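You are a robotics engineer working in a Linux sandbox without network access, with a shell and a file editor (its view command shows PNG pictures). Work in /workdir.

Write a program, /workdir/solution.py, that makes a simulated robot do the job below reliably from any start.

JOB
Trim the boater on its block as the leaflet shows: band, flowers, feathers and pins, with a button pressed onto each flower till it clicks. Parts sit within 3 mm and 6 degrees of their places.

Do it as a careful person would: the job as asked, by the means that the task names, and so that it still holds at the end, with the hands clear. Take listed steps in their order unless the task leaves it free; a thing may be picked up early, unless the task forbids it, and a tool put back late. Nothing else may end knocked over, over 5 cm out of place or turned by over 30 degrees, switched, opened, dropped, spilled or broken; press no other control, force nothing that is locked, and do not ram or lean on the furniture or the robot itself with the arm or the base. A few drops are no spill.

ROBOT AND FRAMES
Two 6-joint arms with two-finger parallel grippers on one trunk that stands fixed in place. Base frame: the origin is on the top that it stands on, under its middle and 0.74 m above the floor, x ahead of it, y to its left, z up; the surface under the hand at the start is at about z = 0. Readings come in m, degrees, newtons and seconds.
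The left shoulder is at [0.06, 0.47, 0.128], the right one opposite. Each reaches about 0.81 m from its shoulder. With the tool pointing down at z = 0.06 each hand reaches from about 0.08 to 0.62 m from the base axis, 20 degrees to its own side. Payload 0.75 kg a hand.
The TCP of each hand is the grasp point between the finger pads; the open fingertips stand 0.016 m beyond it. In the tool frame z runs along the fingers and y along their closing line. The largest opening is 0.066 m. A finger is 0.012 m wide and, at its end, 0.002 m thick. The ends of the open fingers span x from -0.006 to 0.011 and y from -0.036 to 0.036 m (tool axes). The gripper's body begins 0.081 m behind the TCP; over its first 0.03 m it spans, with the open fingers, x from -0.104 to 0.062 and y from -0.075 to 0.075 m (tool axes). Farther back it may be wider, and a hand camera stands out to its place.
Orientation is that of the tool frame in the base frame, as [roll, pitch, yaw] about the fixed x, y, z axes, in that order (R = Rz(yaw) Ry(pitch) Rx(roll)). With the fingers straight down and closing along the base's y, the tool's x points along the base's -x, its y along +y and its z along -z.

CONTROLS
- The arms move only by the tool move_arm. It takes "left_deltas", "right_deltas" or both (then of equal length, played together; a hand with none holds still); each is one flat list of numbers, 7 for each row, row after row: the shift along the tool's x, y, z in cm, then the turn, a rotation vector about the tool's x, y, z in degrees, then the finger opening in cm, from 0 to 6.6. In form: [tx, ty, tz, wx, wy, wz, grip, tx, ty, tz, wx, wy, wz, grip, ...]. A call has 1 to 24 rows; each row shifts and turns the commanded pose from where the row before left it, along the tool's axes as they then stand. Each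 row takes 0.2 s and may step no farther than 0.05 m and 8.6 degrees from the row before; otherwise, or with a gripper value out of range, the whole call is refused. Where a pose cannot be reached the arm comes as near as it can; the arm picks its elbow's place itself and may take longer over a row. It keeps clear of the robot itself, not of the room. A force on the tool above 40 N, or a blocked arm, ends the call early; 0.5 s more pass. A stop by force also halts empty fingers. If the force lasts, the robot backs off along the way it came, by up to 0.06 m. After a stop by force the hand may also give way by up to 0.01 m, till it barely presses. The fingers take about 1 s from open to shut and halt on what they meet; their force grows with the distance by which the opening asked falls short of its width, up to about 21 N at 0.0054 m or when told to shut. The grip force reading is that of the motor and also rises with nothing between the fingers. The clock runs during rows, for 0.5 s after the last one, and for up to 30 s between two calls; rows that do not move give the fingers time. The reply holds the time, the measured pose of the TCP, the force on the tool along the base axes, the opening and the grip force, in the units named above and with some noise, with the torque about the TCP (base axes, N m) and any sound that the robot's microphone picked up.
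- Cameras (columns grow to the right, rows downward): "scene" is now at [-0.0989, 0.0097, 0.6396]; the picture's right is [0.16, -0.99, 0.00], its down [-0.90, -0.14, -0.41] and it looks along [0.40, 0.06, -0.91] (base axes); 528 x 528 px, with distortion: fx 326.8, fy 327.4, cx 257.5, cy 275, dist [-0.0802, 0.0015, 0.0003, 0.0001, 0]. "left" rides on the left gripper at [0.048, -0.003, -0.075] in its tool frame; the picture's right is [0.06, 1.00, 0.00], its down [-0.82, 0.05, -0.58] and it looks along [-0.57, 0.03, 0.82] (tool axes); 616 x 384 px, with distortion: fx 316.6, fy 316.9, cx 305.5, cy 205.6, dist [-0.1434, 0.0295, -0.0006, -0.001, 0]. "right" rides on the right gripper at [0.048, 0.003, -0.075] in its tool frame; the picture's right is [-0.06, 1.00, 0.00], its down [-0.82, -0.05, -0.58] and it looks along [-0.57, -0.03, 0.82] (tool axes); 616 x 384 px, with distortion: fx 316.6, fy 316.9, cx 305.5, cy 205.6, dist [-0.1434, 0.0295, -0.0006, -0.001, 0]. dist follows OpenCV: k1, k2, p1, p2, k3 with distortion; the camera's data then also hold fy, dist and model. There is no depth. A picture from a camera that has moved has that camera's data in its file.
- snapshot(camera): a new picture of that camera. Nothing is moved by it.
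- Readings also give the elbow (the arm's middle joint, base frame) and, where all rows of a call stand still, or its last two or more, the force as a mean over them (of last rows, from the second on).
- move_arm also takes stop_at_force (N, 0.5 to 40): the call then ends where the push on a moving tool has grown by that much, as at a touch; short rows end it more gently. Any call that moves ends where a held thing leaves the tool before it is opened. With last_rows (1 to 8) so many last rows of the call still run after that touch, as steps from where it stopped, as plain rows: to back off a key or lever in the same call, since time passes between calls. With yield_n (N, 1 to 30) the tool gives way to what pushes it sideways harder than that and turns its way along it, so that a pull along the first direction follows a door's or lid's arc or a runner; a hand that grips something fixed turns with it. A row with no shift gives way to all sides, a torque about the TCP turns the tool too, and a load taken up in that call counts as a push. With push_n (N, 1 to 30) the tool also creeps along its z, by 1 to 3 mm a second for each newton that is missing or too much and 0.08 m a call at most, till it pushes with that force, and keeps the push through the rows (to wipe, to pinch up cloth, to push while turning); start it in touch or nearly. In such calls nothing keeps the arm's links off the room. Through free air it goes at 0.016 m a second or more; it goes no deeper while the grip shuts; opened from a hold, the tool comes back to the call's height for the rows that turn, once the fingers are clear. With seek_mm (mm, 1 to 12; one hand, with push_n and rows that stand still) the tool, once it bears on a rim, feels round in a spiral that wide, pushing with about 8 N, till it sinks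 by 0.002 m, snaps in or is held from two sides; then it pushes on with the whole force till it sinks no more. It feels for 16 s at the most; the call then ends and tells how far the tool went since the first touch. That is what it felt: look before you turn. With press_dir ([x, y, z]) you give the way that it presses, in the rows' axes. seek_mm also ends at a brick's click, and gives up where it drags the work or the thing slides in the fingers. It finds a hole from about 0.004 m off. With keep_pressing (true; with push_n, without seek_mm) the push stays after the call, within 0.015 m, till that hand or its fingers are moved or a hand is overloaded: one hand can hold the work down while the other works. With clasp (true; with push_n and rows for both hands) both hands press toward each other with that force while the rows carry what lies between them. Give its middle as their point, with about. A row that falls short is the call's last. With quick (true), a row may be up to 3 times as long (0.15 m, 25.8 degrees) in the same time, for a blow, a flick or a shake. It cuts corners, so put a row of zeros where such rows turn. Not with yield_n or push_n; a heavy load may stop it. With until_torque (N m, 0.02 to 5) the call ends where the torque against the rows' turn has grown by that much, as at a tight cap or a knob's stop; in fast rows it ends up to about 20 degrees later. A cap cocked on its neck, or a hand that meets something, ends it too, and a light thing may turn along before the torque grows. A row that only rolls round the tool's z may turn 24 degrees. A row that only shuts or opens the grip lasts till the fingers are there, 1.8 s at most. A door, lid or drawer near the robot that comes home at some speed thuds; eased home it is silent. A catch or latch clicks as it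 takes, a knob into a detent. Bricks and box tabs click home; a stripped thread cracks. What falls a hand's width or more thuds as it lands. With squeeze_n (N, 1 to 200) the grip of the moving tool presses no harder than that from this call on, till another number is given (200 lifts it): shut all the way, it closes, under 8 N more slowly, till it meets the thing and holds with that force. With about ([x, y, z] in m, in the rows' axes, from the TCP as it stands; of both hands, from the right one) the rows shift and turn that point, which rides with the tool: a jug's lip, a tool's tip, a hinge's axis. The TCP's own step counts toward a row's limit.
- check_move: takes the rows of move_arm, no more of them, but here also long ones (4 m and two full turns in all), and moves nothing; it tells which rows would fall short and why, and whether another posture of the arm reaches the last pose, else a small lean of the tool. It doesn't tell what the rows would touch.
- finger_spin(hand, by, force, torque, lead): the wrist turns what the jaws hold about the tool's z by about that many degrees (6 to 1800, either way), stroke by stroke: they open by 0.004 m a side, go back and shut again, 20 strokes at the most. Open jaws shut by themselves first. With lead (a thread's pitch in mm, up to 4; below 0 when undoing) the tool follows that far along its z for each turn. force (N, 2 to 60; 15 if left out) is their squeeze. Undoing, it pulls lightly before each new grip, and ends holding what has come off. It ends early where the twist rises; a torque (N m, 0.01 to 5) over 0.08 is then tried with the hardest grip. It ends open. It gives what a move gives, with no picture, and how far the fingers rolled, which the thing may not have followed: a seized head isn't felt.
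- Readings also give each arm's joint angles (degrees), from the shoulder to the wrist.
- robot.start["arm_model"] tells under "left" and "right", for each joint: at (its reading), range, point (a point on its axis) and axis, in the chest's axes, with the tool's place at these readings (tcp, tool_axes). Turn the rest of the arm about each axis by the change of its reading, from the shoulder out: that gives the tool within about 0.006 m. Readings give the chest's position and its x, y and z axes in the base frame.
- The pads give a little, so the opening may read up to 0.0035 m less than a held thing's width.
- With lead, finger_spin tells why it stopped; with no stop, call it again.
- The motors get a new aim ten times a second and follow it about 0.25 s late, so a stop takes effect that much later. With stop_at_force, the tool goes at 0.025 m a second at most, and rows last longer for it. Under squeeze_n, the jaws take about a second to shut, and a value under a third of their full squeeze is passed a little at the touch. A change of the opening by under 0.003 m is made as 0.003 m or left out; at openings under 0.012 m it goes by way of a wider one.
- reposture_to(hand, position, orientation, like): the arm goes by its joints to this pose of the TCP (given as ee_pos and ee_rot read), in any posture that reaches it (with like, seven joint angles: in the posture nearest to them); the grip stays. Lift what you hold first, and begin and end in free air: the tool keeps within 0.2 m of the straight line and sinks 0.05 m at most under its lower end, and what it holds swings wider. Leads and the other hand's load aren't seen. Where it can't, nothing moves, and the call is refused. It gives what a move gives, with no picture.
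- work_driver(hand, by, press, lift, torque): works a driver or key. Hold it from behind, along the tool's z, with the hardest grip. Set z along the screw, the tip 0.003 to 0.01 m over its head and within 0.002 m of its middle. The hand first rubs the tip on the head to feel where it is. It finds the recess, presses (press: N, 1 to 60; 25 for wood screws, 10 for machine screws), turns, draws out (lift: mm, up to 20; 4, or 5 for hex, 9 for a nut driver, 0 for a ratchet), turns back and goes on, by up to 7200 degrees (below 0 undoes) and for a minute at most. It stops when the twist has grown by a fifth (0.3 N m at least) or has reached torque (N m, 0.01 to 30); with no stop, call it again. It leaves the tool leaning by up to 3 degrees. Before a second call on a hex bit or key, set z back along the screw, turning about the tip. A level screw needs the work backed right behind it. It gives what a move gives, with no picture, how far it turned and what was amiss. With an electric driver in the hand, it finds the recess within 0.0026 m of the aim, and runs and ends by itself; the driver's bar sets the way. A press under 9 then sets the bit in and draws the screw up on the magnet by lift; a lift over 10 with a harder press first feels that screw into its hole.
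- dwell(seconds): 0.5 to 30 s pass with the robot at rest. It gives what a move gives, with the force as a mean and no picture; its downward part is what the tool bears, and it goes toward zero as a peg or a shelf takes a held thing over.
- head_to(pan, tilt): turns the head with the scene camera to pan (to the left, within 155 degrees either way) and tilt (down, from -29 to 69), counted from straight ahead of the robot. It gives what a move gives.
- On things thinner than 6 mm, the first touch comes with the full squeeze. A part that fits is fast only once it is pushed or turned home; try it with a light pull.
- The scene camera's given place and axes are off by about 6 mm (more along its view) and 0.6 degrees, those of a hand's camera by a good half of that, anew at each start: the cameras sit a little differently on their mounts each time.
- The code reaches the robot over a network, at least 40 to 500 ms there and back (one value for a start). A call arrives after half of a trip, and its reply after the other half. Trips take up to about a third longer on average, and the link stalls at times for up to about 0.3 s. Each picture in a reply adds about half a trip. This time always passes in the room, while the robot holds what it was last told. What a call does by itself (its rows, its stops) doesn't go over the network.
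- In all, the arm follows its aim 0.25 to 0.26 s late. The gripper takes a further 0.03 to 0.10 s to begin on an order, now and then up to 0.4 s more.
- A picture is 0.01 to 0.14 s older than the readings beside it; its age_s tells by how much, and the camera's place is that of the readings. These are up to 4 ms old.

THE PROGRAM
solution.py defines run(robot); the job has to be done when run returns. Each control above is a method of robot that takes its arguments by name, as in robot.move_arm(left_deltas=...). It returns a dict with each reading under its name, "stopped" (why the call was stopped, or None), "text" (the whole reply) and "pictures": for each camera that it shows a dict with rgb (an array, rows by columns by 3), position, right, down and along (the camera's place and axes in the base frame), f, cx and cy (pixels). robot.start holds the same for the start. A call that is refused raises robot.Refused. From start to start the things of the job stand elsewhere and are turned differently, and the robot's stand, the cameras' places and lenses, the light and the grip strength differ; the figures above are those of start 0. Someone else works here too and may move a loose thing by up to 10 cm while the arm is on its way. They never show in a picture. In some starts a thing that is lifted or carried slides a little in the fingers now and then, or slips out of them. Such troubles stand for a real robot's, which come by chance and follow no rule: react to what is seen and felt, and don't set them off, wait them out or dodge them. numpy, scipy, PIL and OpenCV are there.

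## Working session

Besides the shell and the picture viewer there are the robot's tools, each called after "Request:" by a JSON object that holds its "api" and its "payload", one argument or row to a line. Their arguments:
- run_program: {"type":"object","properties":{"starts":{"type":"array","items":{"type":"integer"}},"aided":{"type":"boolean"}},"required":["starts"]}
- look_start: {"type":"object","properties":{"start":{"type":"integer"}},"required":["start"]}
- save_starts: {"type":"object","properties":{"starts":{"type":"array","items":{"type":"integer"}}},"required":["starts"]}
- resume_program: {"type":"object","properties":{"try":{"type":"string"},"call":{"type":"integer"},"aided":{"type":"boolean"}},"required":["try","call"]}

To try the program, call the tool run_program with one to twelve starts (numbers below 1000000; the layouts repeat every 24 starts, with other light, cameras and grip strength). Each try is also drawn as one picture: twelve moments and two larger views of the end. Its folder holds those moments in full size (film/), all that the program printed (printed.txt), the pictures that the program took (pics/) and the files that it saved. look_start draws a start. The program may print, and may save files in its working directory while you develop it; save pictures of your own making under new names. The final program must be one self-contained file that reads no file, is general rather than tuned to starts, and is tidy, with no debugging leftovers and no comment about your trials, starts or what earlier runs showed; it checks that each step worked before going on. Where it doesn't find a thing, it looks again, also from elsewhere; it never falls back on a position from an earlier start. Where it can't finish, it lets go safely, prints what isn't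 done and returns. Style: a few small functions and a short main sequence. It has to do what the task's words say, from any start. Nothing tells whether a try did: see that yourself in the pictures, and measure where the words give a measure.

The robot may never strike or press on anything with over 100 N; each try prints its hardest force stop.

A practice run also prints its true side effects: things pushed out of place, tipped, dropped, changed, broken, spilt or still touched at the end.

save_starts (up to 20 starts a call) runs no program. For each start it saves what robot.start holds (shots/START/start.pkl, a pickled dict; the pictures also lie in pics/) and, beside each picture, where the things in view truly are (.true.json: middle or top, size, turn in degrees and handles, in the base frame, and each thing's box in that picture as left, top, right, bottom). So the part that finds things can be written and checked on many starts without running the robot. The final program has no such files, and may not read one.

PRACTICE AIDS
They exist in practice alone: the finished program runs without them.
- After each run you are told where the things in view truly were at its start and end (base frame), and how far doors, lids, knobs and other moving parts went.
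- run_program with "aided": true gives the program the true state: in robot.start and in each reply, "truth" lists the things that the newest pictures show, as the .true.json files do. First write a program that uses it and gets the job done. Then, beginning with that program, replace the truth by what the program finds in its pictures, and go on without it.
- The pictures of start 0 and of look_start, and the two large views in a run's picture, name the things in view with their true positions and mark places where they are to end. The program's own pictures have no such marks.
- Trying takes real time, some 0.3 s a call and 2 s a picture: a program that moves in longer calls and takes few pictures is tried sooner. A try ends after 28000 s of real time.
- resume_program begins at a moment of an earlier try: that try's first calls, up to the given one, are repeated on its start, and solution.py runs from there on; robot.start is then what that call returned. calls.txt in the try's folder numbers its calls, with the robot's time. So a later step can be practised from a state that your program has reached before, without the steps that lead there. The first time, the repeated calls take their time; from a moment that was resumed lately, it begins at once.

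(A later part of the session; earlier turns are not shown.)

```bash
cd /workdir; wc -l src/*; cat src/a_geom.py src/b_vision.py src/c_shapes.py
```

```text
  106 src/a_geom.py
  218 src/b_vision.py
  145 src/c_shapes.py
  328 src/d_arm.py
  171 src/e_survey.py
  115 src/f_parts.py
  136 src/g_plan.py
  453 src/h_work.py
 1672 total
"""Trim a boater as its leaflet shows: band, flowers, press buttons, pins, feathers.

Lengths are in millimetres, angles in degrees, poses are 4 x 4 matrices. The arms' readings
are some degrees off, so every picture is used to refine one joint estimate of the arms' errors
and of the parts' poses, by laying the parts' known outlines on the edges in the picture.
"""
from collections import namedtuple
from contextlib import suppress

import cv2
import numpy as np
from scipy.spatial import ConvexHull
from scipy.spatial.transform import Rotation

norm = np.linalg.norm
inv = np.linalg.inv


# ---------------------------------------------------------------- geometry

def shift(x=0.0, y=0.0, z=0.0):
    T = np.eye(4)
    T[:3, 3] = x, y, z
    return T


def turn(axis, degrees):
    """Rotation about 'x', 'y' or 'z'; an array of angles gives a stack of poses."""
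    i, j = {'x': (1, 2), 'y': (2, 0), 'z': (0, 1)}[axis]
    a = np.radians(degrees)
    T = np.tile(np.eye(4), np.shape(a) + (1, 1))
    T[..., i, i] = T[..., j, j] = np.cos(a)
    T[..., j, i], T[..., i, j] = np.sin(a), -np.sin(a)
    return T


def from_step(step):
    """Pose from a shift and a rotation vector."""
    T = shift(*step[:3])
    T[:3, :3] = cv2.Rodrigues(np.radians(step[3:]).astype(float))[0]
    return T


def to_step(T):
    return np.r_[T[:3, 3], Rotation.from_matrix(T[:3, :3]).as_rotvec(degrees=True)]


def apply(T, points):
    return np.asarray(points) @ np.swapaxes(T[..., :3, :3], -1, -2) + T[..., None, :3, 3]


def place(T):
    return T[..., :3, 3]


def heading(T):
    return np.degrees(np.arctan2(T[1, 0], T[0, 0]))


def wrap(angle, period=360):
    return (angle + period / 2) % period - period / 2


def hand_pose(point, yaw, tilt=0.0, roll=0.0):
    """Fingers down, then swung by tilt toward yaw; at roll 0 the camera trails behind them."""
    return shift(*point) @ turn('z', yaw) @ turn('y', 180 - tilt) @ turn('z', roll)


# ---------------------------------------------------------------- kinematics

SIDE = {'left': 1, 'right': -1}
JOINT_RANGE = np.array([[-170, 170], [-100, 66], [18, 172], [-170, 170], [12, 122], [-170, 170]])
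UPPER_ARM, FOREARM, HAND = np.hypot(59.5, 300), 300.0, 200.0


def shoulder(side):
    return shift(60, 470 * SIDE[side], 128)


def links(side, q):
    """Poses of elbow and tool for one set of joint angles or a stack of them."""
    q = np.asarray(q).T
    elbow = (shoulder(side) @ turn('z', q[0]) @ turn('y', q[1]) @ shift(59.5, 0, 300)
             @ turn('y', q[2] - 90))
    wrist = elbow @ shift(FOREARM) @ turn('x', q[3]) @ turn('y', q[4]) @ turn('x', q[5])
    return elbow, wrist @ shift(HAND) @ turn('y', 90)


def joints(side, T):
    """Joint angles for one tool pose or a stack; out of reach they are those of the stretched arm."""
    w = place(T) - HAND * T[..., :3, 2] - place(shoulder(side))
    d, a, b = norm(w, axis=-1), UPPER_ARM, FOREARM
    at_shoulder, at_elbow = np.degrees(np.arccos(np.clip(
        [(a * a + d * d - b * b) / (2 * a * d), (a * a + b * b - d * d) / (2 * a * b)], -1, 1)))
    waist = np.degrees(np.arctan2(w[..., 1], w[..., 0]))
    lift = 78.78 - np.degrees(np.arcsin(w[..., 2] / d)) - at_shoulder
    bend = 191.22 - at_elbow
    M = np.moveaxis(turn('y', 90 - lift - bend) @ turn('z', -waist) @ T @ turn('y', -90), (-2, -1), (0, 1))
    wrist = np.arctan2([M[1, 0], np.hypot(M[1, 0], M[2, 0]), M[0, 1]], [-M[2, 0], M[0, 0], M[0, 2]])
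    return np.stack([waist, lift, bend, *np.degrees(wrist)], -1)


def joint_margin(q):
    return np.minimum(q - JOINT_RANGE[:, 0], JOINT_RANGE[:, 1] - q).min(-1)


# ---------------------------------------------------------------- estimation

class Belief:
    """A joint Gaussian over named blocks of small corrections."""

    def __init__(self):
        self.mean, self.cov, self.slots = np.zeros(0), np.zeros((0, 0)), {}

    def __getitem__(self, name):
        return self.mean[self.slots[name]]

    def fade(self, name, sigma, keep=0.0):
        """Add a block, or let it drift: it keeps that share and tends to a spread of sigma."""
        if name not in self.slots:
            self.slots[name] = np.arange(len(sigma)) + len(self.mean)
            self.mean, self.cov = np.pad(self.mean, (0, len(sigma))), np.pad(self.cov, (0, len(sigma)))
        k = self.slots[name]
        self.mean[k] *= keep
        self.cov[k] *= keep
        self.cov[:, k] *= keep
        self.cov[k, k] += np.square(sigma) * (1 - keep * keep)

    def loosen(self, name, sigma):
        k = self.slots[name]
        self.cov[k, k] += np.square(sigma)

    def slope(self, pose):
        """pose() and its derivative by every correction, as steps in its own frame."""
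        T, J = pose(), np.zeros((6, len(self.mean)))
        back = inv(T)
        for k in range(len(self.mean)):
            self.mean[k] += 1e-3
            D = back @ pose()
            self.mean[k] -= 1e-3
            J[:, k] = np.r_[place(D), np.degrees([D[2, 1], D[0, 2], D[1, 0]])] / 1e-3
        return T, J


class View:
    """A picture, with a function that gives its camera's believed pose."""

    def __init__(self, camera, picture, pose, covers=()):
        self.camera = camera
        self.rgb, self.pose, self.covers = picture['rgb'].astype(np.float32), pose, covers
        self.focus = np.array([picture['f'], picture.get('fy', picture['f'])])
        self.middle = np.array([picture['cx'], picture['cy']])
        self.dist = np.array(picture.get('dist', np.zeros(5)), float)
        self.size = np.array(self.rgb.shape[1::-1])

    def pixels(self, points):
        """Pixels of points that are given in the camera's frame."""
        xy = np.clip(points[..., :2] / np.maximum(points[..., 2:], 1), -1.6, 1.6)
        k1, k2, p1, p2 = self.dist[:4]
        r2 = (xy * xy).sum(-1, keepdims=True)
        xy = xy * (1 + k1 * r2 + k2 * r2 * r2 + 2 * (xy @ [p2, p1])[..., None]) + r2 * [p2, p1]
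        return xy * self.focus + self.middle

    def project(self, points):
        return self.pixels(apply(inv(self.pose()), points))

    def on_plane(self, pixels, height):
        """The points at that height which show at these pixels."""
        xy = (np.reshape(pixels, (-1, 1, 2)) - self.middle) / self.focus
        xy = cv2.undistortPoints(xy, np.eye(3), self.dist)[:, 0]
        T = self.pose()
        rays = np.c_[xy, np.ones(len(xy))] @ T[:3, :3].T
        return place(T) + rays * (height - T[2, 3]) / np.minimum(rays[:, 2:], -1e-3)

    def colours(self, pixels):
        p = pixels.astype(np.float32)
        return cv2.remap(self.rgb, p[..., 0], p[..., 1], cv2.INTER_LINEAR, borderMode=cv2.BORDER_REPLICATE)


# A shape is a list of layers, the foremost first. A layer is the union of convex pieces (point
# clouds) or, if it is a hole, what they have in common. tint is a colour direction, or either of
# two, in which its inside outshines its outside; or ANY; or HIDES, if it only covers those behind.
# A layer that is nearly round is not trusted to tell the yaw.
Layer = namedtuple('Layer', 'tint pieces hole round', defaults=[False, False])
Outline = namedtuple('Outline', 'points normals tints layers')
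ANY, HIDES = (0, 0, 0), None


def silhouette(piece):
    """Corners of a convex piece's silhouette (camera frame) and its sides' outward normals."""
    piece = piece[piece[:, 2] > 10]
    xy = (piece[:, :2] / piece[:, 2:]).astype(np.float32)
    order = cv2.convexHull(xy, returnPoints=False)[:, 0] if len(xy) > 2 else []
    if len(order) < 3:
        return None
    corners = piece[np.r_[order, order[0]]]
    flat = corners[:, :2] / corners[:, 2:]
    sides = np.diff(flat, axis=0)
    lengths = norm(sides, axis=1) + 1e-12
    return corners, flat, sides[:, ::-1] * [1, -1] / lengths[:, None], lengths


def outside(hull, points):
    """How far points lie outside a silhouette, in focal lengths."""
    _, flat, normals, _ = hull
    return (points[:, :2] / points[:, 2:] @ normals.T - (flat[:-1] * normals).sum(1)).max(1)


def outline(view, shape, T):
    """Points along the edges of a shape that has the pose T in the camera's frame, as far as
    neither the shape itself nor the view's covers hide them."""
    pixel = 1 / view.focus[0]
    front, found = [h for h in map(silhouette, view.covers) if h], []
    for number, layer in enumerate(shape):
        hulls = [h for h in (silhouette(apply(T, p)) for p in layer.pieces) if h]
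        for hull in hulls if layer.tint is not HIDES else ():
            corners, _, normals, lengths = hull
            arc = np.r_[0, np.cumsum(lengths)]
            count = int(np.clip(arc[-1] / (4 * pixel), 10, 3000))
            along = np.interp((np.arange(count) + 0.5) / count * arc[-1], arc, np.arange(len(arc)))
            k = along.astype(int)
            points = corners[k] + (along - k)[:, None] * (corners[k + 1] - corners[k])
            shown = np.flatnonzero((abs(view.pixels(points) - view.size / 2) < view.size / 2 - 4).all(1))
            shown = shown[::1 + len(shown) // 150]
            points, k, seen = points[shown], k[shown], np.full(len(shown), True)
            for other in front:
                seen &= outside(other, points) > 2.5 * pixel
            for other in hulls:
                if other is not hull:
                    seen &= outside(other, points) * (-1 if layer.hole else 1) > 0.5 * pixel
            found.append((points[seen], normals[k][seen], np.broadcast_to(layer.tint, (seen.sum(), 2, 3)),
                          np.full(seen.sum(), number)))
        front += [] if layer.hole else hulls
    return Outline(*map(np.concatenate, zip(*found))) if found else Outline([], [], [], [])


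def contrast(inside, beyond, tints):
    """Strength of the edges between these colours, relative to their brightness."""
    step = inside - beyond
    signed = (step[..., None, :] * tints).sum(-1).max(-1)
    strength = np.where(tints.any((-2, -1)), signed, norm(step, axis=-1) / np.sqrt(3))
    return strength / (20 + (inside + beyond).mean(-1) / 2)


def edge_offsets(view, edges, reach):
    """Distance along each normal to the best edge within reach pixels, and its strength."""
    steps = np.arange(-reach - 1.5, reach + 1.6, 0.5)
    across = view.pixels(edges.points)[:, None] + steps[:, None] * edges.normals[:, None]
    sideways = edges.normals[:, None, ::-1] * [1, -1]
    profile = sum(view.colours(across + k * sideways) for k in (-1, 0, 1)) / 3
    mean = profile.mean(1, keepdims=True)
    half = (profile[:, :-4] - profile[:, 4:]) / 2
    strength, steps = contrast(mean + half, mean - half, edges.tints[:, None]), steps[2:-2]
    before, here, after = strength[:, :-2], strength[:, 1:-1], strength[:, 2:]
    peaks = np.where((here >= before) & (here > after), here, 0)
    best = np.arange(len(peaks)), np.argmax(peaks * np.exp(-(steps[1:-1] / reach) ** 2), 1)
    curve = np.minimum(before - 2 * here + after, -1e-9)[best]
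    return steps[1:-1][best[1]] + np.clip(0.25 * (before - after)[best] / curve, -0.5, 0.5), peaks[best]


def edge_scores(view, at, out, tints):
    """How much, up to 1, these pixels look like edges that run square to `out`."""
    along = out[:, ::-1] * [1, -1]
    score = contrast(view.colours(at - out), view.colours(at + out), tints)
    score -= contrast(view.colours(at - along), view.colours(at + along), np.array([ANY]))
    return np.clip(score / 0.25, -0.2, 1)


def best_shift(view, edges, spread):
    """The shift in the picture, of that covariance, that puts an outline on the most edges."""
    reach = np.clip(3 * np.sqrt(np.diag(spread)), 2, 60)
    grid = np.stack(np.meshgrid(*(np.arange(-r, r + 1, 1.5) for r in reach)), -1).reshape(-1, 2)
    points, normals, tints, _ = (field[::1 + len(field) // 90] for field in edges)
    score = edge_scores(view, view.pixels(points) + grid[:, None], 1.5 * normals, tints).mean(1)
    return grid[np.argmax(score - 0.006 * (grid @ inv(spread + np.eye(2)) * grid).sum(1))]


def pixel_slopes(view, points, T):
    """Derivatives of the points' pixels by a step of the pose T that carries them."""
    steps = [T @ from_step(1e-2 * unit) @ inv(T) for unit in np.eye(6)]
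    return np.stack([view.pixels(apply(S, points)) - view.pixels(points) for S in steps], -1) / 1e-2


def fit(belief, view, shape, pose, least=0.5, hidden=None):
    """Lay a shape, believed at pose(), on the picture and return the share of its outline that
    was found. The belief is updated only if that share is at least `least`."""
    def relative():
        return inv(view.pose()) @ pose()

    prior, share = belief.mean.copy(), 0.0
    for stage, reach in enumerate((None, 10, 10, 7, 5, 3.5, 2.5, 2)):
        T, J = belief.slope(relative) if stage in (0, 3) else (relative(), J)
        edges = outline(view, shape, T)
        if hidden and len(edges.points):
            seen = ~hidden(apply(view.pose(), edges.points), place(view.pose()))
            edges = Outline(*(field[seen] for field in edges))
        if len(edges.points) < 8:
            share = 0.0
            break
        slopes, spread = pixel_slopes(view, edges.points, T), J @ belief.cov @ J.T
        slopes[np.array([layer.round for layer in shape])[edges.layers], :, 5] = 0
        if reach is None:
            A = slopes.mean(0)
            W, miss = np.eye(2), best_shift(view, edges, A @ spread @ A.T)
        else:
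            A = (edges.normals[:, :, None] * slopes).sum(1)
            reach = min(reach, 2 + 3 * np.sqrt((A @ spread * A).sum(1).max()))
            miss, strength = edge_offsets(view, edges, np.ceil(2 * reach) / 2)
            weight = np.clip(strength / 0.1 - 0.3, 0, 1) / (1 + (2 * miss / reach) ** 2) ** 2
            share = np.mean((strength > 0.05) & (abs(miss) < 1.2))
            W = np.diag(weight * min(1, 40 / len(miss)) / 0.4 ** 2)
            for number in set(edges.layers):    # blur makes a whole layer look a little fat or thin
                w = W @ (edges.layers == number)
                W = W - np.outer(w, w) / (w[edges.layers == number].sum() + 1 / 0.3 ** 2)
        gain = belief.cov @ J.T @ inv(np.eye(6) + A.T @ W @ A @ spread) @ A.T @ W
        belief.mean = prior + gain @ (miss + A @ J @ (belief.mean - prior))
    if share < least or not share:
        belief.mean = prior
    else:
        cov = belief.cov - gain @ A @ J @ belief.cov
        belief.cov = (cov + cov.T) / 2
    return share


# ---------------------------------------------------------------- shapes

def oval(a, b, z, x=0.0, y=0.0):
    t = np.linspace(0, 2 * np.pi, int(10 * np.sqrt(max(a, b))) + 4, endpoint=False)
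    return np.c_[x + a * np.cos(t), y + b * np.sin(t), np.full(len(t), z)]


def drum(a, b, bottom, top):
    return np.vstack([oval(a, b, bottom), oval(a, b, top)])


def lathe(*profile, x=0.0, y=0.0):
    """A round piece from pairs of radius and height."""
    return np.vstack([oval(r, r, z, x, y) for r, z in profile])


def block(x, y, z, pitch=1e3):
    """A grid of points that fills the box with these ranges."""
    axes = [np.linspace(a, b, int(abs(b - a) / pitch) + 2) for a, b in (x, y, z)]
    return np.unique(np.stack(np.meshgrid(*axes), -1).reshape(-1, 3), axis=0)


def petals(at, radius, turned, *heights):
    angles = np.radians(np.arange(0, 360, 60) + turned)
    return [oval(0.85 * at, 0.85 * at, heights[0])] + [
        lathe(*((radius, z) for z in heights), x=at * np.cos(a), y=at * np.sin(a)) for a in angles]


def vane(*stations):
    """A stretch of a feather, from pairs of half width and height; it curves toward y."""
    return np.array([(x, 1.5 + (z - 25) / 47 + ((z - 25) / 42) ** 2 + y, z)
                     for w, z in stations for x in (w, -w) for y in (1.05, -1.05)])


def squashed(shape, direction, ratio):
    S = np.eye(3) + (ratio - 1) * np.outer(direction, direction)
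    return [layer._replace(pieces=[piece @ S for piece in layer.pieces]) for layer in shape]


class Solid:
    """A convex obstacle, the hull of some points."""

    def __init__(self, points):
        faces = np.unique(ConvexHull(points).equations[:, :3].round(1), axis=0)
        normals = np.vstack([faces, np.delete(block((-1, 1), (-1, 1), (-1, 1), 2), 13, 0)])
        self.points, self.normals = points, normals / norm(normals, axis=1, keepdims=True)
        self.offsets = (points @ self.normals.T).max(0)
        self.middle = (points.min(0) + points.max(0)) / 2
        self.radius = norm(points - self.middle, axis=1).max()

    def distance(self, points):
        return (points @ self.normals.T - self.offsets).max(-1)


def solids(*clouds):
    return [Solid(cloud) for cloud in clouds]


BRIGHT, DARK = (1 / 3,) * 3, (-1 / 3,) * 3
GILT, NAVY = ((0, 0, -1), (0.7, 0, -0.7)), np.array([DARK, (-0.3, -0.5, 0.8)])

# The hat's frame lies on the table, x away from the robot. Each flower's colour names its peg.
BRIM_TOP, PEG_TOP, CROWN_TOP = 25.0, 44.3, 88.0
PEGS = {'red': (-60.6, 88.3), 'yellow': (-95.7, 34.2), 'pink': (-95.7, -34.2), 'blue': (-60.6, -88.3)}
CROWN = np.vstack([oval(70, 80, BRIM_TOP), oval(68, 78, 82), oval(65, 75, CROWN_TOP)])
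HAT_SOLIDS = solids(drum(127, 137, 21, BRIM_TOP - 1), drum(115, 125, 0, 21), CROWN,
                    *(lathe((3, BRIM_TOP), (3, PEG_TOP), x=x, y=y) for x, y in PEGS.values()))

# The band's x points at its bow. Pins and feathers have their origin where they rest on a rim.
BAND_TOP = 26.0
BOW_TUBES, PLAIN_TUBES = ([(x, y, BAND_TOP) for y in (19, -19)] for x in (94.5, -94.5))
BOW, LUGS = block((82, 108), (-33, 33), (0, BAND_TOP)), block((-101, -82), (-25, 25), (0, BAND_TOP))
BAND = [Layer(DARK, [oval(3.85, 3.85, z, x, y) for x, y, z in BOW_TUBES + PLAIN_TUBES]),
        Layer(ANY, [oval(5.6, 5.6, z, x, y) for x, y, z in BOW_TUBES + PLAIN_TUBES]),
        Layer(ANY, [lathe((5.6, 0.2), (5.6, z - 1), x=x, y=y) for x, y, z in PLAIN_TUBES]),
        Layer(HIDES, [BOW]),
        Layer(-NAVY, [oval(81.5, 71.45, BAND_TOP + 0.1), oval(81.5, 71.45, 0.7)], hole=True, round=True),
        Layer(NAVY, [drum(84.45, 74.2, 0.7, BAND_TOP + 0.1)], round=True)]
FLOWER_TOP, BUTTON_TOP = 11.0, 14.0
FLOWER = [Layer(DARK, [oval(3.1, 3.1, FLOWER_TOP)]), Layer(ANY, petals(10.2, 5.6, 0, FLOWER_TOP)),
          Layer(ANY, petals(13.7, 8, 30, 8.1)), Layer(ANY, petals(14.8, 8.6, 0, 4, 0))]
FLOWER_FACE = lathe((8, 11), (12, 11), (16, 8), (20, 4))
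BUTTON = [Layer(GILT, [lathe((8.3, 0), (8.7, 4), (8.85, 8), (8, 11), (5, 13.4), (1, BUTTON_TOP))])]
SHAFT_LENGTH = 21.0
SHAFT = lathe((1, -SHAFT_LENGTH), (2, -18), (2, 0))
PEARL = lathe(*((7.4 * np.cos(t), 33.2 + 8.4 * np.sin(t)) for t in np.linspace(-1.4, 1.4, 11)))
PIN = [Layer(ANY, [PEARL]), Layer(GILT, [lathe((2.9, 0), (2.9, 28)), lathe((4.9, 0), (4.9, 2.6))]),
       Layer(ANY, [SHAFT])]
FERRULE = lathe((5.1, 0), (5.1, 19.8), (2.5, 24.2))
VANE = [vane((0.4, 25), (4.7, 31), (8.2, 37), (11.5, 49), (12.3, 62)),
        vane((12.3, 62), (10.4, 78), (5.8, 93), (1, 103))]
PLUMES = {colour: [Layer(DARK, [FERRULE]), Layer((tint, DARK), VANE), Layer(ANY, [SHAFT])]
          for colour, tint in (('green', (-0.5, 1, -0.5)), ('purple', (0.5, -1, 0.5)))}

# The holder's x points from its feathers to its pins.
HOLDER_TOP = 28.0
HOLES = {'green feather': -75, 'purple feather': -25, 'first pin': 25, 'second pin': 75}
HOLDER_BLOCK = block((-100, 100), (-25, 25), (0, HOLDER_TOP))
HOLDER = [Layer(((1.5, -1, -0.5), np.divide(BRIGHT, 2)), [HOLDER_BLOCK])]

# A leaflet stands on an easel, whose frame lies at the board's foot; the board leans toward x.
EASEL_WIDTH, EASEL_DEPTH = 420.0, 193.0
BOARD = apply(turn('y', 30), block((-2, 2), (-210, 210), (0, 306)))
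FOOT = block((0, EASEL_DEPTH), (-210, 210), (0, 3))
RIBS = [np.array([[x, y + dy, z] for x, z in ((0, 0), (185, 0), (110, 190)) for dy in (-4, 4)]) for y in (-127, 127)]
EASEL = [Layer(ANY, [BOARD, FOOT])]
EASEL_SOLIDS = solids(np.vstack([BOARD, apply(turn('y', 30), block((24, 24), (-210, 210), (14, 250)))]), FOOT, *RIBS)


def hat_shape(bare_pegs):
    pegs = [lathe((2.4, BRIM_TOP), (2.4, PEG_TOP - 2.4), (1.7, PEG_TOP - 0.7), (0.3, PEG_TOP), x=x, y=y)
            for x, y in bare_pegs]
    return [Layer(HIDES, [CROWN]), Layer(GILT, pegs), Layer((1, 0, 0), [oval(125.1, 135, BRIM_TOP)], round=True)]


# The gripper in the tool's frame. A finger's y counts outward from its pad.
PADS = shift(3, 0, 10)
FINGER_TIP = np.array([[13.9, 16.7, -16], [8.14, 0.13, 16.4], [-1.85, -0.12, 15.3], [-13.4, 3.1, -16]])
FINGER_ROOT = np.array([FINGER_TIP[0], FINGER_TIP[3], [14, 0, -16], [18, 24, -30], [18, 48, -30],
                        [25, 48, -60], [25, 0, -60], [-24, 3, -45], [-24, 48, -45]])
FINGER_SLICES = [block((np.interp(z, (-80, -16, 16), (-25, -13.5, -2.5)), np.interp(z, (-80, -16, 16), (25, 14, 8.5))),
                       (0, np.interp(z, (-80, -30, -16, 16), (26, 24, 17, 2))), (z, z), 14)
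                 for z in (16, 8, 0, -8, -16, -28, -42, -58, -74)]
FINGER = np.vstack(FINGER_SLICES)
HOUSING = [block((-32, 32), (-75, 75), (-111, -81), 26), block((-104, -32), (-38, 38), (-140, -96), 26),
           block((35, 64), (-22, 22), (-110, -66), 23), block((-35, 35), (-35, 35), (-230, -140), 46)]
FINGER_SOLIDS, HAND_SOLIDS = solids(np.vstack(FINGER_SLICES[:5]), np.vstack(FINGER_SLICES[4:])), solids(*HOUSING)
FOREARM_SOLIDS = solids(block((-40, 340), (-40, 40), (-40, 40)))
UPPER_ARM_SOLIDS = solids(block((-100, 0), (-40, 40), (-300, 40)))
STAND_SOLIDS = solids(drum(48, 48, 0, 30), block((-28, 28), (-28, 28), (0, 700)), block((-130, 0), (-30, 30), (500, 700)), *(
    piece + [60, y, 0] for y in (470, -470) for piece in (drum(103, 103, 0, 125), drum(55, 55, 0, 190))))


def finger_frames(width):
    return [np.diag([1.0, sign, 1, 1]) @ shift(0, width / 2) for sign in (1, -1)]


def both_fingers(points, width):
    return [apply(T, points) for T in finger_frames(width)]


def finger_shape(width):
    return [Layer(HIDES, both_fingers(FINGER_ROOT, width)), Layer(DARK, both_fingers(FINGER_TIP, width))]
```

```bash
cd /workdir; cat src/d_arm.py src/e_survey.py
```

```text
# ---------------------------------------------------------------- things and arms

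class Trouble(Exception):
    """A step did not work out; it may be tried again."""


FAR = 60.0


def gaps_to(bodies, points):
    """Distance, up to FAR, from points to the nearest of these pairs of pose and solids."""
    flat = points.reshape(-1, 3)
    gaps, squares = np.full(len(flat), FAR), (flat * flat).sum(1)
    for T, pieces in bodies:
        for solid in pieces:
            middle = apply(T, [solid.middle])[0]
            near = np.flatnonzero(squares - flat @ (2 * middle) < (solid.radius + FAR) ** 2 - middle @ middle)
            if len(near):
                gaps[near] = np.minimum(gaps[near], solid.distance(apply(inv(T), flat[near])))
    return gaps.reshape(points.shape[:-1])


def hand_bodies(T, width):
    return [(T, HAND_SOLIDS)] + [(T @ F, FINGER_SOLIDS) for F in finger_frames(width)]


def hand_points(width):
    return np.vstack(HOUSING + both_fingers(FINGER, width))


class Thing:
    """Something with a believed pose: on the table, or riding on a carrier (an arm or a thing)."""

    def __init__(self, cell, name, shape, pieces):
        self.cell, self.belief, self.name, self.shape, self.solids = cell, cell.belief, name, shape, pieces
        self.cloud = np.vstack([s.points[::1 + len(s.points) // 40] for s in pieces])
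        self.carrier = self.pivot = self.offset = None
        cell.things[name] = self

    def put(self, T, sigma, carrier=None, pivot=None):
        """Believe it at T in the carrier's frame, give or take sigma about a pivot."""
        self.carrier, self.pivot = carrier, T if pivot is None else pivot
        self.offset = inv(self.pivot) @ T
        self.belief.fade(self.name, sigma)

    def forget(self):
        self.carrier = self.pivot = None

    def located(self):
        return self.pivot is not None and (not isinstance(self.carrier, Thing) or self.carrier.located())

    def local(self):
        return self.pivot @ from_step(self.belief[self.name]) @ self.offset

    def pose(self):
        return self.carrier.pose() @ self.local() if self.carrier else self.local()

    def look(self):
        """Its shape as it shows now."""
        return self.shape


FRICTION = np.array([0.08, 0.65, 0.38, 0.1, 0.1, 0.1])      # how far each joint trails its command
STIFFNESS = np.array([43, 280, 230, 10, 37, 10]) * 17.45    # N mm per degree
PLAY = (0.5,) * 3 + (0.1,) * 3                              # what the model of an arm's errors leaves over


class Arm:
    """Moves the true tool pose: it undoes the believed errors of the readings and joint friction."""

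    def __init__(self, cell, side):
        self.cell, self.belief, self.side = cell, cell.belief, side
        self.belief.fade(side, (2,) * 6 + (6,) * 3 + (3.5,) * 3 + (0.4,) * 3)
        self.belief.fade(side + ' play', PLAY)
        self.q = None
        self.read()
        self.command, self.opening = links(side, self.q)[1], 66.0
        self.drag, self.sag = np.zeros(6), np.zeros(6)

    def read(self):
        reply = self.cell.reply
        T = shift(*np.multiply(reply[self.side + '_ee_pos'], 1000))
        T[:3, :3] = Rotation.from_euler('xyz', reply[self.side + '_ee_rot'], degrees=True).as_matrix()
        q = joints(self.side, T)
        if self.q is not None:
            self.belief.fade(self.side + ' play', PLAY, np.exp(-norm(q - self.q) / 40))
        self.q, self.width = q, 1000 * reply[self.side + '_gripper_width']

    def pose(self, q=None):
        error = self.belief[self.side]
        tool = links(self.side, (self.q if q is None else q) + error[:6])[1]
        return shift(*error[6:9]) @ tool @ from_step(self.belief[self.side + ' play'])

    def aim(self, T):
        """The joint readings at which the tool truly has the pose T."""
        error = self.belief[self.side]
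        return joints(self.side, shift(*-error[6:9]) @ T @ from_step(-self.belief[self.side + ' play'])) - error[:6]

    def mount(self):
        s = SIDE[self.side]
        return (shift(48, -3 * s, -74.7) @ turn('z', 90 - 3.45 * s) @ turn('x', -35.1)
                @ from_step(self.belief[self.side][9:]))

    def other(self):
        return next(arm for arm in self.cell.arms if arm is not self)

    def load(self):
        return next((t for t in self.cell.things.values() if t.carrier is self), None)

    def bodies(self):
        elbow = links(self.side, self.q)[0]
        return hand_bodies(self.pose(), self.width) + [(elbow, FOREARM_SOLIDS),
                                                       (elbow @ turn('y', 90 - self.q[2]), UPPER_ARM_SOLIDS)]

    def snapshot(self):
        picture = self.cell.robot.snapshot(camera=self.side)['pictures'][self.side]
        fingers = both_fingers(FINGER_TIP, self.width) + both_fingers(FINGER_ROOT, self.width)
        return View(self, picture, lambda: self.pose() @ self.mount(), [apply(inv(self.mount()), p) for p in fingers])

    def send(self, poses, **options):
        """Command these poses, in rows that the robot accepts; return why it stopped, if it did."""
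        rows = []
        for T in poses:
            whole = to_step(inv(self.command) @ T)
            for left in range(int(max(norm(whole[:3]) / 48, norm(whole[3:]) / 8.3)) + 1, 0, -1):
                step = to_step(inv(self.command) @ T) / left
                self.command = self.command @ from_step(step)
                rows.append([*step[:3] / 10, *step[3:], self.opening / 10])
        for first in range(0, len(rows), 24):
            deltas = [float(v) for row in rows[first:first + 24] for v in row]
            self.cell.note(self.cell.robot.move_arm(**{self.side + '_deltas': deltas}, **options))
            if self.cell.reply['stopped']:
                self.command, self.drag, self.sag = links(self.side, self.q)[1], np.zeros(6), np.zeros(6)
                return self.cell.reply['stopped']

    def follow(self, path, push=None, rest=2):
        """Take the joints along a path. In free air, learn from where they come to rest; in touch,
        bear down with `push` newtons."""
        poses, before = [], self.q
        tips = place(self.pose(self.q + np.vstack([np.zeros(6), np.eye(6)])) @ PADS)
        strain = (push or 0) * np.degrees(tips[0, 2] - tips[1:, 2]) / STIFFNESS
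        for q in path:
            self.drag = np.clip(self.drag + (q - before) / 0.2, -1, 1)
            poses.append(links(self.side, q + self.sag + self.drag * FRICTION + strain)[1])
            before = q
        stop = self.send(poses + poses[-1:] * rest)
        if stop:
            raise Trouble(f'the {self.side} arm was stopped: {stop}')
        if push is None and not any('out of reach' in key for key in self.cell.reply):
            self.sag = np.clip(self.sag + before - self.q, -3, 3)

    def line(self, T, pace=10, **options):
        """Move straight to T, by `pace` millimetres a row."""
        start = self.pose()
        step = to_step(inv(start) @ T)
        count = int(max(norm(step[:3]) / pace, norm(step[3:]) / 4)) + 1
        self.follow([self.aim(start @ from_step(step * (k + 1) / count)) for k in range(count)], **options)

    def descend(self, T, tip=place(PADS), within=0.6, slack=0.8, stride=8, along=(0, 0, -1), patience=20):
        """Come to T along a downward direction, with the point `tip` of the tool on course. If
        something holds it back by more than `patience`, return the height that is left."""
        goal, along, owed, sag = apply(T, [tip])[0], np.divide(along, -along[2]), 0.0, self.sag
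        for _ in range(45):
            at = apply(self.pose(), [tip])[0]
            height = at[2] - goal[2]
            aside = norm((goal - max(height, 0) * along - at)[:2])
            if height < slack and (aside < within or height < -4):
                break
            drop = 0 if height < slack else min(max(height / 2, 3.5), height, stride)
            course = goal - max(height - drop, 0) * along
            askew, slanted = to_step(T @ inv(self.pose()))[3:], T[2, 2] > -0.7
            if aside > 4 or drop > 6 or slanted and norm(askew) > 2.5:
                self.line(shift(*course - goal) @ T, 8)
            else:
                self.steer(at, course, drop * along, 0 if slanted else askew[2])
            owed = max(0, owed + drop + apply(self.pose(), [tip])[0, 2] - at[2])
            within += 0.1 * (not drop)
            if owed > min(patience, 6 + drop) or (owed > 3 and self.cell.reply[self.side + '_wrist_force'][2] > 15):
                self.sag = sag
                self.line(self.pose(), push=0)
                break
            sag = self.sag if owed < 1 else sag
        return apply(self.pose(), [tip])[0, 2] - goal[2]

    def steer(self, at, course, sink, yaw):
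        """Sink a little, and swing the point that is `at` onto its course. The heavy joints stick
        and slip, so they only ever sink, and the swing is left to the wrist."""
        now = self.pose()
        wrist = apply(now, [(0, 0, -HAND)])[0]
        error = course - at - sink - np.cross([0, 0, np.radians(yaw)], at - wrist)
        swing = np.degrees([-error[1], error[0]]) / min((at - wrist)[2], -100)
        self.drag[1:3] *= 1 if sink.any() else 0.7
        self.line(shift(*wrist + sink) @ from_step(0.85 * np.r_[0, 0, 0, swing, yaw]) @ shift(*-wrist) @ now, 3)

    def grip(self, opening, **options):
        self.opening = float(np.clip(opening, 0, 66))
        self.send([self.command] * 5, **options)

    def points(self, path, width, load=()):
        """For each set of joint angles, points of the hand with its load, and of the forearm's axis."""
        return (apply(self.pose(path), np.vstack([hand_points(width), *load])),
                apply(links(self.side, path)[0], [[x, 0, 0] for x in range(0, 301, 50)]))

    def travel(self, T, gap=20):
        """Go to T through free air, by the joints."""
        held = self.load()
        bodies, load = self.cell.bodies(self, held), [apply(held.local(), held.cloud)] if held else []

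        def clearance(path):
            hand, forearm = self.points(path, max(self.width, self.opening), load)
            return np.hstack([gaps_to(bodies, hand), hand[..., 2] - 10, gaps_to(bodies, forearm) - 35]).min(1)

        start, goal = self.q, self.aim(T)
        ends, best, corners = clearance(np.array([start, goal])) - 2, -np.inf, None
        if joint_margin(goal) < -3 or ends[1] < -6:
            raise Trouble(f'the {self.side} arm cannot get there')
        for vias in self.detours(start, goal):
            way = [start, *vias, goal]
            path = np.vstack([self.leg(a, b) for a, b in zip(way, way[1:])])
            along = np.cumsum(norm(np.diff(place(self.pose(np.vstack([start, path]))), axis=0), axis=1))
            slack = np.clip(np.minimum(along, along[-1] - along) / 70 - 0.5, 0, 1)
            least = np.minimum(np.interp(along, (0, along[-1]), ends) if along[-1] < 70 else
                               np.where(along < along[-1] / 2, *ends), gap)
            spare = (clearance(path) - least - slack * (gap - least)).min()
            if spare > best:
                best, corners = spare, way
            if best > -1:
                break
        if best < -gap / 2:
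            raise Trouble(f'the {self.side} arm finds no free way')
        for a, b in zip(corners, corners[1:]):
            path, self.sag = np.vstack([a, self.leg(a, b, 32, 7)]), np.zeros(6)
            self.follow([*path[1:-1], *(b + share * (path[-2] - b) for share in (0.4, 0.12, 0))], rest=3)
        if norm(place(T - self.pose())) > 20:
            raise Trouble(f'the {self.side} arm did not get there')

    def leg(self, a, b, pace=15, swing=5):
        """Joint angles from a to b, so close that the tool steps no farther than pace and swing."""
        poses = links(self.side, np.linspace(a, b, 9))[1]
        steps = np.array([to_step(T) for T in inv(poses[:-1]) @ poses[1:]])
        count = int(8 * max(norm(steps[:, :3], axis=1).max() / pace, norm(steps[:, 3:], axis=1).max() / swing)) + 1
        return np.linspace(a, b, count + 1)[1:]

    def detours(self, start, goal):
        """Ever wider ways between two postures: straight, over the top, then at random."""
        yield []
        rng = np.random.default_rng(0)
        for height in (110, 150, 190, 230):
            yield [self.raised(q, height) for q in (start, goal)]
        for spread in np.linspace(0.2, 1, 60):
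            height, back = rng.uniform(100, 260), rng.uniform(0, 0.25) * spread
            middle = start + rng.uniform(0.2, 0.8) * (goal - start) + spread * rng.normal(0, (20, 15, 15, 10, 10, 30))
            yield [self.raised(q, height, back) for q in (start, middle, goal)]

    def raised(self, q, height, back=0.0):
        """A posture with the tool at least that high, drawn in by a share `back` or as the reach demands."""
        T = self.pose(q)
        T[2, 3] = max(T[2, 3], height)
        inward = (place(shoulder(self.side)) - place(T)) * [1, 1, 0]
        options = [self.aim(shift(*share * inward) @ T) for share in back + np.arange(0, 0.4, 0.04)]
        best = next((o for o in options if o[2] > 25), options[-1])
        best[3:] += 360 * np.round((q - best)[3:] / 360)
        return np.clip(best, *JOINT_RANGE.T)

    def park(self):
        home = hand_pose((200, 490 * SIDE[self.side], 260), 0)
        if norm(place(home - self.pose())) > 30:
            self.travel(home)


class Cell:
    """The robot, its two arms and what is known of the things on the table."""

    def __init__(self, robot):
        self.robot, self.reply, self.belief, self.things = robot, robot.start, Belief(), {}
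        self.belief.fade('scene', (5, 5, 8, 0.6, 0.6, 0.6))
        self.arms = [Arm(self, side) for side in SIDE]
        self.room, self.doubts, self.clicks = None, [], 0

    def __getitem__(self, name):
        return self.things[name]

    def note(self, reply):
        self.reply = reply
        self.clicks += any(sound in str(reply.get('heard')) for sound in ('snap', 'click'))
        for arm in self.arms:
            arm.read()

    def bodies(self, *skip):
        """Poses and solids of the stand, the things and the arms."""
        return ([(np.eye(4), STAND_SOLIDS)]
                + [(t.pose(), t.solids) for t in self.things.values() if t.located() and t not in skip]
                + [body for arm in self.arms if arm not in skip for body in arm.bodies()])

    def snapshot(self, pan=0, tilt=60):
        """A picture from the head, with both arms out of the way."""
        for arm in self.arms:
            arm.park()
        if norm(np.subtract(self.reply['head pan, tilt'], (pan, tilt))) > 1:
            self.note(self.robot.head_to(pan=pan, tilt=tilt))
        return self.head_view(self.robot.snapshot(camera='scene')['pictures']['scene'])

    def head_view(self, picture):
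        T = shift(*np.multiply(picture['position'], 1000))
        T[:3, :3] = np.transpose([picture['right'], picture['down'], picture['along']])
        return View(None, picture, lambda: T @ from_step(self.belief['scene']))

    def see(self, view, thing, least=0.5):
        """Refine the belief with what a view shows of a thing; return the share that was found."""
        bodies = self.bodies(thing, view.camera)

        def hidden(points, eye):
            rays = (eye - points) / norm(eye - points, axis=1, keepdims=True)
            steps = np.r_[2:30:2, 30:160:6][:, None]
            return (gaps_to(bodies, points[:, None] + steps * rays[:, None]) < -0.7).any(1)

        return fit(self.belief, view, thing.look(), thing.pose, least, hidden)

    def match(self, view, thing, guesses, sigma, least=0.5, carrier=None):
        """Put a thing at the guessed pose from which it fits the view best; return the share found."""
        shares = []
        for T in guesses if len(guesses) > 1 else ():
            thing.put(T, sigma, carrier)
            shares.append(self.see(view, thing, 2))
        thing.put(guesses[np.argmax(shares or [0])], sigma, carrier)
        return self.see(view, thing, least)


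# ---------------------------------------------------------------- finding things

PITCH = 2.0
GROUND = np.stack(np.meshgrid(np.arange(-80, 680, PITCH), np.arange(-800, 800, PITCH), indexing='ij'), -1)
IN_REACH = (norm(abs(GROUND) - (60, 470), axis=-1) < 680) & (abs(GROUND[..., 1]) < 560)
# Hue (an angle in the plane of red and blue over green), its leeway and saturation, counted from the table's colour.
HUES = {'red': (-2, 20, 0.35), 'yellow': (-74, 30, 0.13), 'pink': (35, 30, 0.1), 'blue': (114, 22, 0.3),
        'green': (-117, 22, 0.15), 'purple': (56, 22, 0.25), 'gilt': (-62, 22, 0.3), 'straw': (-70, 35, 0.1),
        'wood': (-37, 22, 0.18), 'navy': (100, 28, 0.28)}
PALE = ('yellow', 'pink', 'straw', 'wood')      # colours that sunlight may bleach


def stencils(inside, around, reach, yaws=(0,)):
    """For each yaw, two masks in the plan's grid, from conditions on x and y."""
    x, y = np.meshgrid(*[np.arange(-reach, reach + 1, PITCH)] * 2, indexing='ij')
    turned = {yaw: np.tensordot(turn('z', -yaw)[:2, :2], [x, y], 1) for yaw in yaws}
    return {yaw: [rule(*xy).astype(np.float32) for rule in (inside, around)] for yaw, xy in turned.items()}


def ring(a, b):
    return lambda x, y: (a <= np.hypot(x, y)) & (np.hypot(x, y) <= b)


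def frame(inner, outer):
    return lambda x, y: ((abs(x) >= inner[0]) | (abs(y) >= inner[1])) & (abs(x) <= outer[0]) & (abs(y) <= outer[1])


def standing(across, yaw):
    """The spread of a thing that stands on the table."""
    return across, across, 0.2, 0.1, 0.1, yaw


class Survey:
    """Searches one picture for the things on the table, by their colours in a plan view."""

    def __init__(self, cell, view):
        self.cell, self.view = cell, view
        logs = np.log(view.rgb + 12)
        self.tones = np.dstack([logs[..., 0] - logs[..., 1], logs[..., 2] - logs[..., 1], logs.mean(-1)])
        self.bleached = np.clip((view.rgb.min(-1) - 225) / 15, 0, 1)
        near = (abs(GROUND - (220, 0)) < (200, 420)).all(-1) & (self.plan(self.free() - self.bleached, 0) > 0.9)
        self.tones -= np.median(self.plan(self.tones, 0)[near] if near.any() else self.tones.reshape(-1, 3), 0)

    def plan(self, image, height):
        pixels = self.view.project(np.pad(GROUND, ((0, 0), (0, 0), (0, 1)), constant_values=height))
        return cv2.remap(image.astype(np.float32), pixels.astype(np.float32), None, cv2.INTER_LINEAR)

    def free(self):
        """The pixels that show nothing which is already known."""
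        mask, back = np.ones(self.view.rgb.shape[:2], np.float32), inv(self.view.pose())
        clouds = [apply(back @ T, s.points) for T, pieces in self.cell.bodies(self.view.camera) for s in pieces]
        for cloud in [c[c[:, 2] > 10] for c in clouds if norm(c, axis=1).min() > 140] + list(self.view.covers):
            if len(cloud):
                cv2.fillConvexPoly(mask, cv2.convexHull(self.view.pixels(cloud).round().astype(np.int32)), 0)
        return mask

    def occupied(self):
        """The places in the plan where something that is already known stands."""
        mask = np.zeros(GROUND.shape[:2], np.float32)
        for T, pieces in self.cell.bodies(*self.cell.arms):
            for cloud in [apply(T, s.points) for s in pieces if apply(T, s.points)[:, 2].min() < 3]:
                cv2.fillConvexPoly(mask, cv2.convexHull(((cloud[:, :2] - GROUND[0, 0]) / PITCH)[:, ::-1].astype(np.int32)), 1)
        return mask

    def like(self, colour, if_bleached=0.6):
        hue, leeway, saturation = HUES[colour]
        off = wrap(np.degrees(np.arctan2(self.tones[..., 1], self.tones[..., 0])) - hue)
        likeness = np.clip(2 * norm(self.tones[..., :2], axis=-1) / saturation - 1, 0, 1) * np.exp(-(off / leeway) ** 4)
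        return np.maximum(likeness, if_bleached * self.bleached * (colour in PALE))

    def share(self, image, points):
        pixels = self.view.project(points).astype(np.float32)
        found, shown = (cv2.remap(layer.astype(np.float32), pixels[None], None, cv2.INTER_LINEAR).sum()
                        for layer in (image, np.ones_like(image)))
        return found / max(shown, 1)

    def spot(self, image, height, masks, least, within=IN_REACH):
        """The pose on the table at which a stencil's inside stands out most from its surround, if it
        does so by `least`. Up to half of it may be hidden."""
        free = self.plan(self.free(), height)
        image, best = self.plan(image, height) * free, None
        doubts = sum(norm(GROUND - point[:2], axis=-1) < 25 for point in self.cell.doubts)
        occupied = self.occupied()
        for yaw, pair in masks.items():
            inside, around = (cv2.filter2D(image, -1, mask, borderType=cv2.BORDER_CONSTANT)
                              / np.maximum(cv2.filter2D(free, -1, mask), mask.sum() / 2) for mask in pair)
            vacant = cv2.filter2D(occupied, -1, pair[0]) < 0.2 * pair[0].sum()
            score = (inside - around - (0.1 if self.view.camera else 0.4) * doubts) * within * vacant
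            if score.max() > least:
                least, best = score.max(), shift(*GROUND.reshape(-1, 2)[score.argmax()]) @ turn('z', yaw)
        return best

    def settle(self, thing, guesses, sigma, least):
        if self.cell.match(self.view, thing, guesses, sigma, least) < least:
            thing.forget()

    def hat(self, thing):
        T = self.spot(self.like('straw'), BRIM_TOP, stencils(ring(0, 122), ring(138, 160), 160), 0.3)
        if T is not None:
            self.settle(thing, [T], standing(10, 3), 0.5)

    def easel(self, thing):
        """An easel close behind the hat: its white front edge, whether it shows its print or its back,
        then its outline along that edge."""
        def support(T):
            edges = outline(self.view, EASEL, inv(self.view.pose()) @ T)
            if not len(edges.points) or any(abs(T[1, 3] - y) < EASEL_WIDTH - 10 for y in taken):
                return -np.inf
            at, low = self.view.pixels(edges.points)[None], apply(self.view.pose(), edges.points)[:, 2] < 10
            score = edge_scores(self.view, at, edges.normals * 2, np.where(low[:, None, None], BRIGHT, ANY))
            return ((score - 0.3) * cv2.remap(free, at.astype(np.float32), None, cv2.INTER_NEAREST)).sum()

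        free = self.free()
        taken = [t.pose()[1, 3] for t in self.cell.things.values() if t.shape is EASEL and t.located()]
        behind = abs(GROUND[..., 0] - self.cell['hat'].pose()[0, 3] - 140) < 70
        behind &= (abs(GROUND[..., 1:] - taken) > EASEL_WIDTH - 40).all(-1)
        brighter = cv2.filter2D(self.tones[..., 2], -1, np.array([[1], [1], [0], [-1], [-1]]) / 2)
        line = stencils(frame((0, 0), (2, 210)), frame((8, 210), (8, 230)), 230, np.arange(-6, 7, 1.5))
        T = self.spot(np.clip(brighter / 0.2, 0, 1), 2, line, 0.4, behind)
        if T is not None:
            ink = cv2.morphologyEx(self.tones[..., 2], cv2.MORPH_BLACKHAT, np.ones((5, 5))) > 0.15
            face = apply(T @ turn('y', 30), block((0, 0), (-150, 150), (20, 170), 5))
            printed = self.share(ink * free, face) > 0.08 * self.share(free * (1 - self.bleached), face)
            way = np.eye(4) if printed else shift(EASEL_DEPTH) @ turn('z', 180)
            T = max((T @ shift(0, y) @ way for y in range(-180, 181, 4)), key=support)
            self.cell.match(self.view, thing, [T], standing(5, 1.5))

    def holder(self, thing):
        oblong = stencils(frame((0, 0), (100, 30)), frame((110, 44), (124, 58)), 138, range(0, 180, 10))
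        within = IN_REACH
        if self.cell['purple feather'].carrier is thing:
            purple = cv2.blur(self.plan(self.like('purple'), HOLDER_TOP + 60), (5, 5)) > 0.5
            within = within & (cv2.dilate(purple.astype(np.uint8), np.ones((41, 41))) > 0)
        T = self.spot(self.like('wood'), HOLDER_TOP / 2, oblong, 0.3, within)
        if T is not None:
            def plumes(H):
                return sum(self.share(self.like(name.split()[0]), apply(H @ shift(x, 0, HOLDER_TOP), block(
                    (-12, 12), (3, 3), (45, 85), 4))) for name, x in HOLES.items() if 'feather' in name)
            self.settle(thing, max(T, T @ turn('z', 180), key=plumes) @ turn('z', (-5, 0, 5)), standing(5, 4), 0.4)

    def band(self, thing):
        dark = np.clip(-self.tones[..., 2] / 0.5 - 1, 0, 1)
        hoop = stencils(ring(72, 88), lambda x, y: ring(40, 60)(x, y) | ring(100, 110)(x, y), 110)
        T = self.spot(np.maximum(self.like('navy'), 0.5 * dark), BAND_TOP / 2, hoop, 0.2)
        if T is not None:
            red = self.like('red')
            T = max((T @ turn('z', yaw) for yaw in range(0, 360, 5)),
                    key=lambda B: self.share(red, apply(B, block((88, 110), (-36, 36), (12, 24), 4))))
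            self.settle(thing, [T @ turn('z', yaw) for yaw in (-8, 0, 8)], standing(5, 6), 0.4)

    def flower(self, thing):
        T = self.spot(self.like(thing.name.split()[0]), 7, stencils(ring(0, 19), ring(27, 35), 36), 0.45)
        if T is not None:
            self.cell.match(self.view, thing, [T @ turn('z', yaw) for yaw in (0, 20, 40)], standing(3, 15))

    def button(self, thing):
        T = self.spot(self.like('gilt'), 7, stencils(ring(0, 8), ring(14, 20), 20), 0.55)
        if T is not None:
            self.settle(thing, [T], standing(4, 0.1), 0.7 if self.view.camera else 0)

    def room(self):
        """For each place in the plan, the distance to the nearest unknown thing."""
        strange = self.plan((norm(self.tones[..., :2], axis=-1) > 0.12) * self.free(), 12) > 0.5
        strange = cv2.morphologyEx(strange.astype(np.uint8), cv2.MORPH_OPEN, np.ones((7, 7)))
        return PITCH * cv2.distanceTransform(1 - strange, cv2.DIST_L2, 3)


def clutter_gaps(cell, points):
    """Distance from points to the unknown things on the table, which are taken to be low."""
    i, j = np.moveaxis(np.clip((points[..., :2] - GROUND[0, 0]) / PITCH, 0, np.subtract(cell.room.shape, 1)), -1, 0)
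    return np.hypot(cell.room[i.astype(int), j.astype(int)], np.maximum(points[..., 2] - 25, 0))
```

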